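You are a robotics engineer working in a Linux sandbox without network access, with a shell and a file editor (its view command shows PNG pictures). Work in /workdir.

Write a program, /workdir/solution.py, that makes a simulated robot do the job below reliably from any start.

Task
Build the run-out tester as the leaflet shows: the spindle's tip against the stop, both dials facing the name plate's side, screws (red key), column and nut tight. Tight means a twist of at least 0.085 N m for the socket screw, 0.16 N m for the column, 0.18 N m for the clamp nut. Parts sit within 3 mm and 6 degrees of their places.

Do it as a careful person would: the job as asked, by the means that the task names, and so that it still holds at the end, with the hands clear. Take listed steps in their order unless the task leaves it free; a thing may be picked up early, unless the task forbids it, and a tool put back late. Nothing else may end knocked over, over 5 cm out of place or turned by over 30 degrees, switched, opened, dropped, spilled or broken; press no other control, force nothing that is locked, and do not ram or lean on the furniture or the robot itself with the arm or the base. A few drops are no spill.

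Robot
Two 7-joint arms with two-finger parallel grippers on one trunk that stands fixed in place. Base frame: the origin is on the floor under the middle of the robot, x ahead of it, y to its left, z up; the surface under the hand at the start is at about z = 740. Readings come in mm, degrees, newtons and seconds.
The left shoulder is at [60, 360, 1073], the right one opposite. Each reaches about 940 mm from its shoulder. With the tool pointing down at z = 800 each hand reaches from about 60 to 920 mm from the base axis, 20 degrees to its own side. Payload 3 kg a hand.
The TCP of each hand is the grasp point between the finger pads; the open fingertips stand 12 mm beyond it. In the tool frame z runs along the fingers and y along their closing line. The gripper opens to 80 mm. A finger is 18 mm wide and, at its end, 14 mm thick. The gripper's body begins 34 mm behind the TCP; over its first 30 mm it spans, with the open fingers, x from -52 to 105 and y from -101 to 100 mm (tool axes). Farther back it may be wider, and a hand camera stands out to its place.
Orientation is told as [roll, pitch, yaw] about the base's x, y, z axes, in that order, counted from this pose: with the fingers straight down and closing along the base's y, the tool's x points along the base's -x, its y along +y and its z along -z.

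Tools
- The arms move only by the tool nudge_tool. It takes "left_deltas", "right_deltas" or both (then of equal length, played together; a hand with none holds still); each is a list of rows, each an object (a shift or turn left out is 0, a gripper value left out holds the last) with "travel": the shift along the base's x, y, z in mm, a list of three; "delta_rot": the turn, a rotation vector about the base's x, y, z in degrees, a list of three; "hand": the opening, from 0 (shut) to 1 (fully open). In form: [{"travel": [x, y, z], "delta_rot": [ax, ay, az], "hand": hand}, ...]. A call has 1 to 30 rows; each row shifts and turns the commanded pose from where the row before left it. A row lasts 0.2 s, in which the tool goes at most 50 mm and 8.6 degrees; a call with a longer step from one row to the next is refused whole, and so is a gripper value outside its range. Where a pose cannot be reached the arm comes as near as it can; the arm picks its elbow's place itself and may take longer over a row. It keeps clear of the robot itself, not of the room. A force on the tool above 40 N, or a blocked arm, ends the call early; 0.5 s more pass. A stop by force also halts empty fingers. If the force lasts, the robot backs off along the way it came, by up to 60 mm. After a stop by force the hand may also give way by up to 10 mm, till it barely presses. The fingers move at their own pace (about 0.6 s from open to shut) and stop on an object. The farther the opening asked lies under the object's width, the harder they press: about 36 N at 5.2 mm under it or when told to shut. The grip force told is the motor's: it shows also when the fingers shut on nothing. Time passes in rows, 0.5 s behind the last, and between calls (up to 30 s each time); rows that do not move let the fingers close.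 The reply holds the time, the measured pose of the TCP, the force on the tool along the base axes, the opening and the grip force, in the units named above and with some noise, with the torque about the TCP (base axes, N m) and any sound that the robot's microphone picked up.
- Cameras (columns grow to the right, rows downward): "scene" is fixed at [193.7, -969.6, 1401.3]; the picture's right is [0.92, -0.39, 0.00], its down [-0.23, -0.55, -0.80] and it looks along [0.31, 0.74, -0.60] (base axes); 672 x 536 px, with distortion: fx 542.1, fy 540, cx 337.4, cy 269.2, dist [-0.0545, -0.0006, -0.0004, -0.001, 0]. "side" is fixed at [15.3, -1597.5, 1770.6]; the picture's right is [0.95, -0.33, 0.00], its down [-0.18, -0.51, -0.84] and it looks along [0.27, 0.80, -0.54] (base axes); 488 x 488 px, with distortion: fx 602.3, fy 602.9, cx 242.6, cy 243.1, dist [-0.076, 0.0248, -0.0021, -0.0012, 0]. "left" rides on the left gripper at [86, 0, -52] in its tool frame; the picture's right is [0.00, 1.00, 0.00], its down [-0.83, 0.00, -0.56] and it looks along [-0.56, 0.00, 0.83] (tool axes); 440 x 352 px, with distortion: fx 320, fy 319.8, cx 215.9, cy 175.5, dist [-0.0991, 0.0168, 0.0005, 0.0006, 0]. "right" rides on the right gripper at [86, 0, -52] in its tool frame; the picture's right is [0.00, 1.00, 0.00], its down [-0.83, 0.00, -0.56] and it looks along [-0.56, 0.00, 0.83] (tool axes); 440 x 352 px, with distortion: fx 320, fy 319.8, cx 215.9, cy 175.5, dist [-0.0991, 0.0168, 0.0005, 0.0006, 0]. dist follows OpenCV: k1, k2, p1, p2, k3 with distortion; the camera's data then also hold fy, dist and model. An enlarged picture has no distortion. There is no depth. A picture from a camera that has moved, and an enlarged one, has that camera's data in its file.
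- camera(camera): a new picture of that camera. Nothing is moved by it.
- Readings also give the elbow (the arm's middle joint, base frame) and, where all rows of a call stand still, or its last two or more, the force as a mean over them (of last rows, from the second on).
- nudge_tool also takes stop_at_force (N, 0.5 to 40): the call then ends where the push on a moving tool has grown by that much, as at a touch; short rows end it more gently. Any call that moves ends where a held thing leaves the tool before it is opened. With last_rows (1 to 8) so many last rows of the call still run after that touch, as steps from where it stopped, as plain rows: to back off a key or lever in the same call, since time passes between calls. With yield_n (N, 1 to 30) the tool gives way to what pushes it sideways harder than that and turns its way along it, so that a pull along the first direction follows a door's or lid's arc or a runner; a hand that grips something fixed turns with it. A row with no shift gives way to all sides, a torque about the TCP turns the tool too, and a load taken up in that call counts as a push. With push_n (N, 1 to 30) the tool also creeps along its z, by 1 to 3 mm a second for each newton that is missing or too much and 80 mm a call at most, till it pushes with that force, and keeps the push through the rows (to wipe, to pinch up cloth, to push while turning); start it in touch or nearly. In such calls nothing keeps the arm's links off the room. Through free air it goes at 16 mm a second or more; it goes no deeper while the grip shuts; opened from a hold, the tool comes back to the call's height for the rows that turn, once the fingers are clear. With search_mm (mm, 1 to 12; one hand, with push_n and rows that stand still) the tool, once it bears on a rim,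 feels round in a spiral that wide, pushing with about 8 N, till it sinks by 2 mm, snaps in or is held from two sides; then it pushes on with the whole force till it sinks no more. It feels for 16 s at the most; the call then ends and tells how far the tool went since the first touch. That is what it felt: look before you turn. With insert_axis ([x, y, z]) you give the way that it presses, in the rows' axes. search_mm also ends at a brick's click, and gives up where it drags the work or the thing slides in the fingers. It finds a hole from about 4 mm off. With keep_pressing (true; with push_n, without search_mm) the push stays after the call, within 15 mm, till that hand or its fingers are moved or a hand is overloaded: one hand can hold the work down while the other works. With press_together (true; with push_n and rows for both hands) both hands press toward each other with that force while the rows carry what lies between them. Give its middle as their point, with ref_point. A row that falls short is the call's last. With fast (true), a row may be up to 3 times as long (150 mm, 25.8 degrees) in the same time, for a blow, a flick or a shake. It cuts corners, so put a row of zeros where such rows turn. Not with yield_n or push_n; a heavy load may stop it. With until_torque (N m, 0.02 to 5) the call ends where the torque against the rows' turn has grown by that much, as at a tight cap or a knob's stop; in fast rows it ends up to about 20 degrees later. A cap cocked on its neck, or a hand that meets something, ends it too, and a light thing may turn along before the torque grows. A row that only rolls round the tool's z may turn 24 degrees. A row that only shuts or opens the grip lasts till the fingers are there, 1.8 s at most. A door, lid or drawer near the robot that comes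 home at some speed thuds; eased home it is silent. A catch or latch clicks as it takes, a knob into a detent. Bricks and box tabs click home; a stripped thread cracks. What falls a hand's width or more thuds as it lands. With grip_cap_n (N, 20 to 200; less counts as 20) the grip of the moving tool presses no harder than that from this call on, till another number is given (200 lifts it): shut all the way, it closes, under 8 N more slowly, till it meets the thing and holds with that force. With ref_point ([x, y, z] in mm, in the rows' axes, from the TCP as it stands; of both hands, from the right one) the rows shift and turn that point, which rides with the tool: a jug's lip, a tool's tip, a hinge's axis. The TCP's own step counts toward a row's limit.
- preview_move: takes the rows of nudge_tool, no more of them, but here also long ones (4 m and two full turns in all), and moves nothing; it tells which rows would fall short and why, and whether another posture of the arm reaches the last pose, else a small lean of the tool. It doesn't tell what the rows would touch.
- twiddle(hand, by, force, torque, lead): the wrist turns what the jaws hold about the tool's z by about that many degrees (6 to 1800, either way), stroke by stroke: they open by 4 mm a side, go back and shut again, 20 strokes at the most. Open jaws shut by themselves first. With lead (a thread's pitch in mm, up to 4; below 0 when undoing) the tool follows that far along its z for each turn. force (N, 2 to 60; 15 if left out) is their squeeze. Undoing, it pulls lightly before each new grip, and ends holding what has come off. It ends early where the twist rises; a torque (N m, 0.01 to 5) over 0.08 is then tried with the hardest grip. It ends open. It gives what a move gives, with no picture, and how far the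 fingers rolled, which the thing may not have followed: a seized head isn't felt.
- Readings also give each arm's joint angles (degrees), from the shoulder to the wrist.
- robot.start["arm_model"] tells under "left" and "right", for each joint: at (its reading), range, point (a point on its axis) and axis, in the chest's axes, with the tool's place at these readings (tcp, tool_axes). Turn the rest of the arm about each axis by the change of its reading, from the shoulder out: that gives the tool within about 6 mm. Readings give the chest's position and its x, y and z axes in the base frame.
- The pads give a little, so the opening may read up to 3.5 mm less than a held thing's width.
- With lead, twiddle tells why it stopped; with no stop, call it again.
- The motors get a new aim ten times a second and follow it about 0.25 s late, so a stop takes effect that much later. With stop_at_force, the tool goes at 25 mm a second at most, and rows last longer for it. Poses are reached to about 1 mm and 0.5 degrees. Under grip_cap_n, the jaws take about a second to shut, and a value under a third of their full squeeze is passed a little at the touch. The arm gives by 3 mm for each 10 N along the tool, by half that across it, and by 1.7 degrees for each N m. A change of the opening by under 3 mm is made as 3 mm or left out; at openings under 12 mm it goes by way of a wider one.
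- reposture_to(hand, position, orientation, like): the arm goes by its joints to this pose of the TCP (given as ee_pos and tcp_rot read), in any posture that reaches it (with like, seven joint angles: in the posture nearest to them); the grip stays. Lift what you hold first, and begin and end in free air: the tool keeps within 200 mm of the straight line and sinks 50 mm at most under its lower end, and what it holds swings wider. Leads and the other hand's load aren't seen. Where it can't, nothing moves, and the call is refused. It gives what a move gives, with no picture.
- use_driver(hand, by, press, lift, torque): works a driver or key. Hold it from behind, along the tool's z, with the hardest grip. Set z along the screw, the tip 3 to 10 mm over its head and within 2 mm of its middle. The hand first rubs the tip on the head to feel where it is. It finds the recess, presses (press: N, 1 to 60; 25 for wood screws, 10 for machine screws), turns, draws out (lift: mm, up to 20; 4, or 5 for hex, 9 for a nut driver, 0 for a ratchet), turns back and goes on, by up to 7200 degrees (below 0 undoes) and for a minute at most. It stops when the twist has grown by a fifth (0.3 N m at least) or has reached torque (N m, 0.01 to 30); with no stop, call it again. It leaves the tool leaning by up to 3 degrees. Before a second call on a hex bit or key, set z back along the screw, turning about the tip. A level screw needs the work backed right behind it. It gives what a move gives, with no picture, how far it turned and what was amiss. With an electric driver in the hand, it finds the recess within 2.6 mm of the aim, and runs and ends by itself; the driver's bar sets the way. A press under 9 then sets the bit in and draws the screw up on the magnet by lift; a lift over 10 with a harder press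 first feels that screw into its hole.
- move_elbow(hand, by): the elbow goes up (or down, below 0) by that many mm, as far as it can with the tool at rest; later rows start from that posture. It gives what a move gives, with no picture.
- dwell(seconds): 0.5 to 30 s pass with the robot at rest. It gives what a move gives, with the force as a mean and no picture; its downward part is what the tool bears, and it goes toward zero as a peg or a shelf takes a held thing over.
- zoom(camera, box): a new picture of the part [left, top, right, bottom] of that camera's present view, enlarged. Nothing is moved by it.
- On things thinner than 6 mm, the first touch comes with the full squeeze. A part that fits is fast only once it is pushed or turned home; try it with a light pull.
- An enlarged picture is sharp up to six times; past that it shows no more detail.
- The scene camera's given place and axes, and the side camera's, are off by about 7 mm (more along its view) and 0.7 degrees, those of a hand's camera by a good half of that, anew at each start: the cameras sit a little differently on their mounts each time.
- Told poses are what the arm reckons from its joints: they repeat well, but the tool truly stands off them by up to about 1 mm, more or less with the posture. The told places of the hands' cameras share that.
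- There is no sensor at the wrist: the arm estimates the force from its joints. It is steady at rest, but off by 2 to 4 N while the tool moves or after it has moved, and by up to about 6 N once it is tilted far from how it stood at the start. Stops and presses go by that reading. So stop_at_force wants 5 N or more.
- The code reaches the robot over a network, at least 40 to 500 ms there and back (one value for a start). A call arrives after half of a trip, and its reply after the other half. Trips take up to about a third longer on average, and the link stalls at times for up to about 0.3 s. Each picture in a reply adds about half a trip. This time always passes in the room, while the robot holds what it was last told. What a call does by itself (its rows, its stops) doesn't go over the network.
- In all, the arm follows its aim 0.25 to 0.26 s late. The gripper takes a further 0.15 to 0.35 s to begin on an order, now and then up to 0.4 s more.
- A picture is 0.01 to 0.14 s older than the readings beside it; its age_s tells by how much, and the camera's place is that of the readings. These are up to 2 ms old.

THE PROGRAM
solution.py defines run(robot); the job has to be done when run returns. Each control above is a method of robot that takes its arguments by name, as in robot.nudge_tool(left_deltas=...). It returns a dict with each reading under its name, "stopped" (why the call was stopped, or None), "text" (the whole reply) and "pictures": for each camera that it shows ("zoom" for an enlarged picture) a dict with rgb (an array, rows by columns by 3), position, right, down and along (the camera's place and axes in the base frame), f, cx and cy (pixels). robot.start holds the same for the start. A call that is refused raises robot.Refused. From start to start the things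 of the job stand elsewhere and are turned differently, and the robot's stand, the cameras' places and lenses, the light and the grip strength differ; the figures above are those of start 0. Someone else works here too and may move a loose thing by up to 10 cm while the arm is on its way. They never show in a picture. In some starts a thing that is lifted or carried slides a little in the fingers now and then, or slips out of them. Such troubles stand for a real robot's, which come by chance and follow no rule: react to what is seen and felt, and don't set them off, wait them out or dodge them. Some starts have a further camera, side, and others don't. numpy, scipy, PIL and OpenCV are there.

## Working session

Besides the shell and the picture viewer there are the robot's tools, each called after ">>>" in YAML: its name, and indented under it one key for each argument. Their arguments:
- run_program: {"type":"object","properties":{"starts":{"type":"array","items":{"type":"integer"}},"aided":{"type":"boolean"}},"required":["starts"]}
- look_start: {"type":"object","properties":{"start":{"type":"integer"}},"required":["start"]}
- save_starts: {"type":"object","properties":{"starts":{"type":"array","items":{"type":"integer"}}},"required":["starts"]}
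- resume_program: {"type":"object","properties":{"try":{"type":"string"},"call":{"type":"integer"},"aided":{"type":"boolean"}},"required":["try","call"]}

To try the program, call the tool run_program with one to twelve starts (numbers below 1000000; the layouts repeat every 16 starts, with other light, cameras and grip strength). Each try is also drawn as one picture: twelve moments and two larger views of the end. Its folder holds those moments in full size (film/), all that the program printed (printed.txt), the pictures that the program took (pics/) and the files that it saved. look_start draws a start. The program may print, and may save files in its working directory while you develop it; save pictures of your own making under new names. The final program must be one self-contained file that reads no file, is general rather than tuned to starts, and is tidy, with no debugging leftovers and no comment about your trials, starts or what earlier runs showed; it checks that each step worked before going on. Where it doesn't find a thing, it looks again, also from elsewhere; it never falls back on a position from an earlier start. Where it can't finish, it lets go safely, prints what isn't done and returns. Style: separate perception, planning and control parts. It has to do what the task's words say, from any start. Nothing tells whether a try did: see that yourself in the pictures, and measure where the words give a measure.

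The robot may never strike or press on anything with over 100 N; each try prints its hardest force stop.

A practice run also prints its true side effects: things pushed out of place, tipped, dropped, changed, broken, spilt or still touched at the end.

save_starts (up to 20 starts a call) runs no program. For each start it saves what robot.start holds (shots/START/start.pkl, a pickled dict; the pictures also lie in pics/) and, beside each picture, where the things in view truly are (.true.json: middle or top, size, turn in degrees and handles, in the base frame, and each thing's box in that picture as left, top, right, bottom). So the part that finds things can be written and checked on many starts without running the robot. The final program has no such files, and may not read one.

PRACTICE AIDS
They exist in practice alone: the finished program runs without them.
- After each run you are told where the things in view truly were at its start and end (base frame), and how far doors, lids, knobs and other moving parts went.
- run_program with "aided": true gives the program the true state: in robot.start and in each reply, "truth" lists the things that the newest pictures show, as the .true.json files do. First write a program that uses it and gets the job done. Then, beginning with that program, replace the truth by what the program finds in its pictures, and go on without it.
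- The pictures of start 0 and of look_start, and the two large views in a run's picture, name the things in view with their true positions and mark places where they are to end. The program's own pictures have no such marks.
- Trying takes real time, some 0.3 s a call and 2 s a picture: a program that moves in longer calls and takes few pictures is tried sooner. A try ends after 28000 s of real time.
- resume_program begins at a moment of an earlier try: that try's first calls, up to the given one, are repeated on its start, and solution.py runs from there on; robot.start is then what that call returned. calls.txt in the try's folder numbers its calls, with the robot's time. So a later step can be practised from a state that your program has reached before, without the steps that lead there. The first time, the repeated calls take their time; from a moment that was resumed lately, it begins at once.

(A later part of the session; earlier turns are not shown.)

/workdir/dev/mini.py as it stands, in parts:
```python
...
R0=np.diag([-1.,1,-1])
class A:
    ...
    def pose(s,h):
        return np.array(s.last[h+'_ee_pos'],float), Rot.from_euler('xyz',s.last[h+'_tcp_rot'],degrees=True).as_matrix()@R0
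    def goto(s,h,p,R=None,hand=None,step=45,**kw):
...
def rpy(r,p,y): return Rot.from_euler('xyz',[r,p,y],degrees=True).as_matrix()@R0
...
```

View /tmp/m.png

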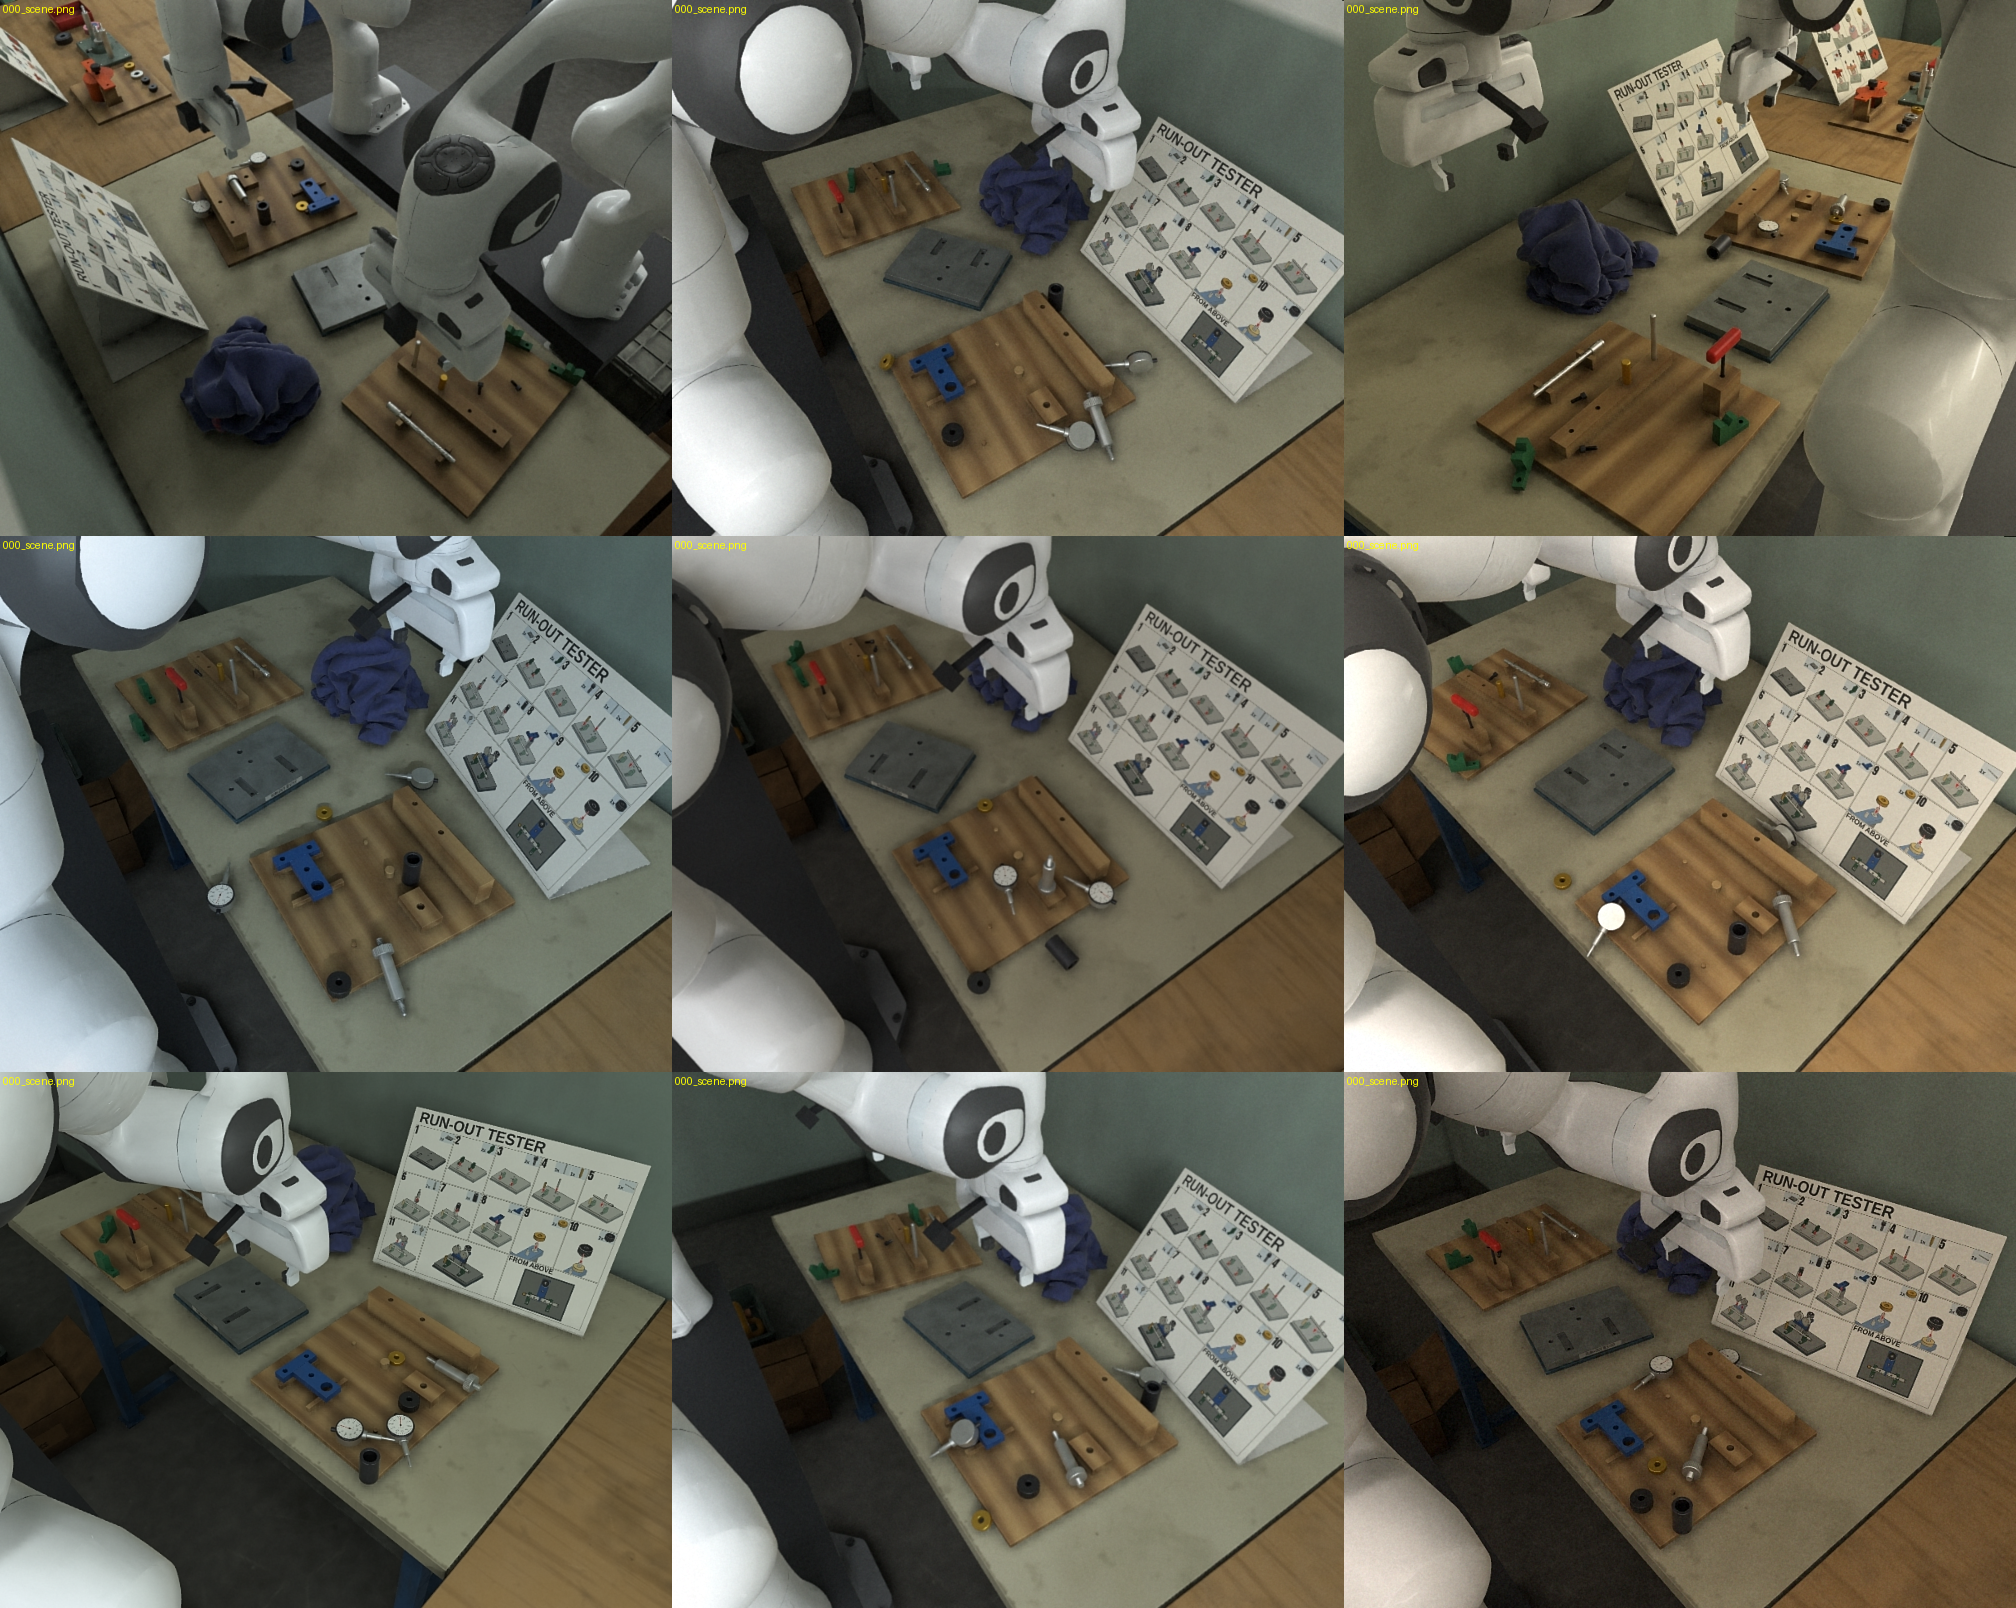

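View /tmp/m2.png

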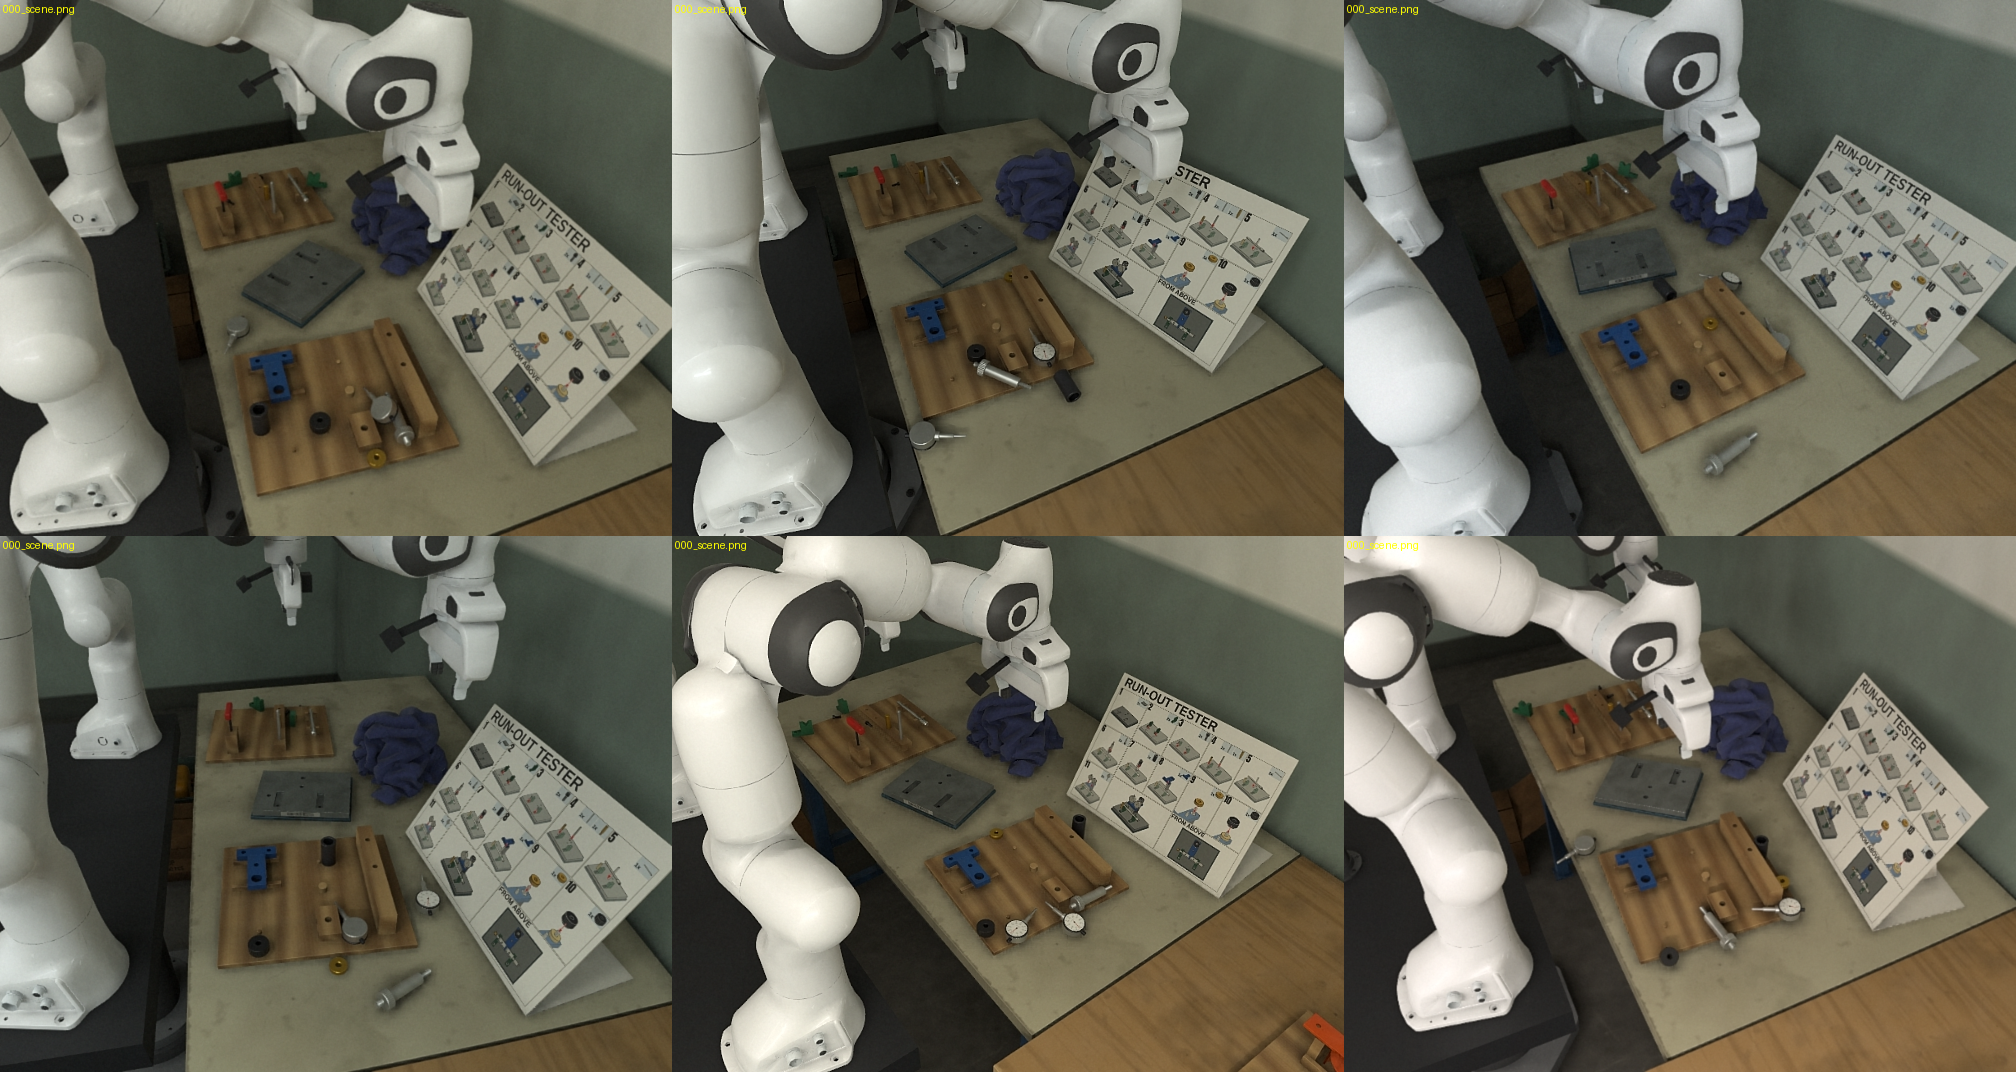

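```bash
cd /workdir; cat >> dev/mini.py <<'E'
CAM=np.array([86.,0,-52]); ALONG=np.array([-0.5623,0,0.8269])
def view_pose(P,dist,yaw,pitch):
    R=Rot.from_euler('z',yaw,degrees=True).as_matrix()@rpy(0,pitch,0)
    return np.array(P,float)-R@(ALONG*dist+CAM),R
def zoom_c(robot,h,fac,u=216,v=175):
    w,hh=220/fac,176/fac
    return robot.zoom(camera=h,box=[u-w,v-hh,u+w,v+hh])
E
cat dev/mini.py > solution.py; cat >> solution.py <<'E'
import pickle
def run(robot):
    a=A(robot); log=[]
    def shot(h,name,P,size,views,dist=230):
        for yaw,pitch in views:
            p,R=view_pose(P,dist,yaw,pitch)
            a.goto(h,p,R)
            r=zoom_c(robot,h,min(6,352*dist/320/size))
            log.append((name,h,a.pose(h),r['pictures']['zoom']))
    a.goto('left',[450,350,1050])
    V=[(0,34),(0,0),(70,0),(-70,0)]
    shot('right','base',[395,-119,762],230,V,300)
    shot('right','baseholes',[420,-119,762],130,[(0,34)],230)
    shot('right','arm',[325,-364,766],110,V)
    shot('right','washer',[258,-363,752],45,[(0,0),(70,0),(-70,0)])
    shot('right','sleeve',[442,-300,775],70,V)
    shot('right','dialup',[480,-353,759],110,V)
    shot('right','dialdown',[413,-548,759],110,V)
    shot('right','column',[363,-467,762],120,V)
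    shot('right','nut',[296,-497,760],50,V)
    shot('right','gboard',[418,-417,760],330,V,400)
    a.goto('right',[400,-400,1050],R0)
    V2=[(0,34),(0,0),(-60,0),(60,0)]
    shot('left','vee',[272,173,767],70,V2,250)
    shot('left','screws',[378,218,754],60,V2,250)
    shot('left','key',[321,78,806],130,V2,250)
    shot('left','rods',[438,98,800],130,V2,250)
    shot('left','spindle',[528,146,770],150,V2,250)
    shot('left','vboard',[420,155,760],330,V2,400)
    pickle.dump(log,open('log.pkl','wb'))
E
```

```text
(no output)
```

>>> run_program:
  starts: [0]

```text
start 0: the program ran to its end; ended at 170 s after 122 calls; force stops 0; side effects: none; picture: runs/004_start0/film.png
truly, at the start (base frame, mm): tester base middle [395.0, -119.0, 751.0], turned 90.0 degrees; vee block middle [475.0, 267.0, 767.0], turned -101.0 degrees; vee block middle [272.0, 173.0, 767.0], turned 28.0 degrees; end stop middle [441.0, 128.0, 782.0], turned -95.0 degrees; guide rod middle [436.0, 68.0, 800.0], turned -95.0 degrees; test spindle middle [528.0, 146.0, 770.0], turned 172.0 degrees; height sleeve middle [442.0, -300.0, 775.0], turned 127.0 degrees; gauge arm middle [325.0, -364.0, 766.0], turned -179.0 degrees; thrust washer middle [258.0, -363.0, 752.0], turned 160.0 degrees; dial indicator middle [480.0, -353.0, 759.0], turned 11.0 degrees; dial indicator middle [413.0, -548.0, 759.0], turned -137.0 degrees; socket screw middle [375.0, 236.0, 754.0], turned 131.0 degrees; socket screw middle [382.0, 200.0, 754.0], turned 50.0 degrees; column middle [363.0, -467.0, 762.0], turned 143.0 degrees; clamp nut middle [296.0, -497.0, 760.0], turned 92.0 degrees; run-out tester leaflet middle [775.0, -421.0, 873.0], turned -81.0 degrees
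truly, at the end (base frame, mm): tester base middle [395.0, -119.0, 751.0], turned 90.0 degrees; vee block middle [475.0, 267.0, 767.0], turned -101.0 degrees; vee block middle [272.0, 173.0, 767.0], turned 28.0 degrees; end stop middle [441.0, 128.0, 782.0], turned -95.0 degrees; guide rod middle [436.0, 68.0, 800.0], turned -95.0 degrees; test spindle middle [528.0, 146.0, 770.0], turned 172.0 degrees; height sleeve middle [442.0, -300.0, 775.0], turned 127.0 degrees; gauge arm middle [325.0, -364.0, 766.0], turned -179.0 degrees; thrust washer middle [258.0, -363.0, 752.0], turned 160.0 degrees; dial indicator middle [480.0, -353.0, 759.0], turned 11.0 degrees; dial indicator middle [413.0, -548.0, 759.0], turned -137.0 degrees; socket screw middle [375.0, 236.0, 754.0], turned 131.0 degrees; socket screw middle [382.0, 200.0, 754.0], turned 50.0 degrees; column middle [363.0, -467.0, 762.0], turned 143.0 degrees; clamp nut middle [296.0, -497.0, 760.0], turned 92.0 degrees; red tee key middle [322.0, 78.0, 806.0], turned -95.0 degrees
```

```bash
cd /workdir; ls runs/004_start0
```

```text
calls.txt
film
film.png
log.pkl
pics
printed.txt
solution.py
```

```bash
cd /workdir; python3 - <<'E'
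import pickle, numpy as np
from PIL import Image, ImageDraw
log=pickle.load(open('runs/004_start0/log.pkl','rb'))
def mont(idx,out,cols=4):
    M=Image.new('RGB',(440*cols,351*((len(idx)+cols-1)//cols)))
    for k,i in enumerate(idx):
        im=Image.fromarray(log[i][3]['rgb']); ImageDraw.Draw(im).text((3,3),f'{i} {log[i][0]}',fill=(255,255,0))
        M.paste(im,(440*(k%cols),351*(k//cols)))
    M.save(out)
print([(i,l[0]) for i,l in enumerate(log)])
mont(range(0,20),'/tmp/m.png'); mont(range(20,36),'/tmp/m2.png'); mont(range(36,60),'/tmp/m3.png')
E
```

```text
[(0, 'base'), (1, 'base'), (2, 'base'), (3, 'base'), (4, 'baseholes'), (5, 'arm'), (6, 'arm'), (7, 'arm'), (8, 'arm'), (9, 'washer'), (10, 'washer'), (11, 'washer'), (12, 'sleeve'), (13, 'sleeve'), (14, 'sleeve'), (15, 'sleeve'), (16, 'dialup'), (17, 'dialup'), (18, 'dialup'), (19, 'dialup'), (20, 'dialdown'), (21, 'dialdown'), (22, 'dialdown'), (23, 'dialdown'), (24, 'column'), (25, 'column'), (26, 'column'), (27, 'column'), (28, 'nut'), (29, 'nut'), (30, 'nut'), (31, 'nut'), (32, 'gboard'), (33, 'gboard'), (34, 'gboard'), (35, 'gboard'), (36, 'vee'), (37, 'vee'), (38, 'vee'), (39, 'vee'), (40, 'screws'), (41, 'screws'), (42, 'screws'), (43, 'screws'), (44, 'key'), (45, 'key'), (46, 'key'), (47, 'key'), (48, 'rods'), (49, 'rods'), (50, 'rods'), (51, 'rods'), (52, 'spindle'), (53, 'spindle'), (54, 'spindle'), (55, 'spindle'), (56, 'vboard'), (57, 'vboard'), (58, 'vboard'), (59, 'vboard')]
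```

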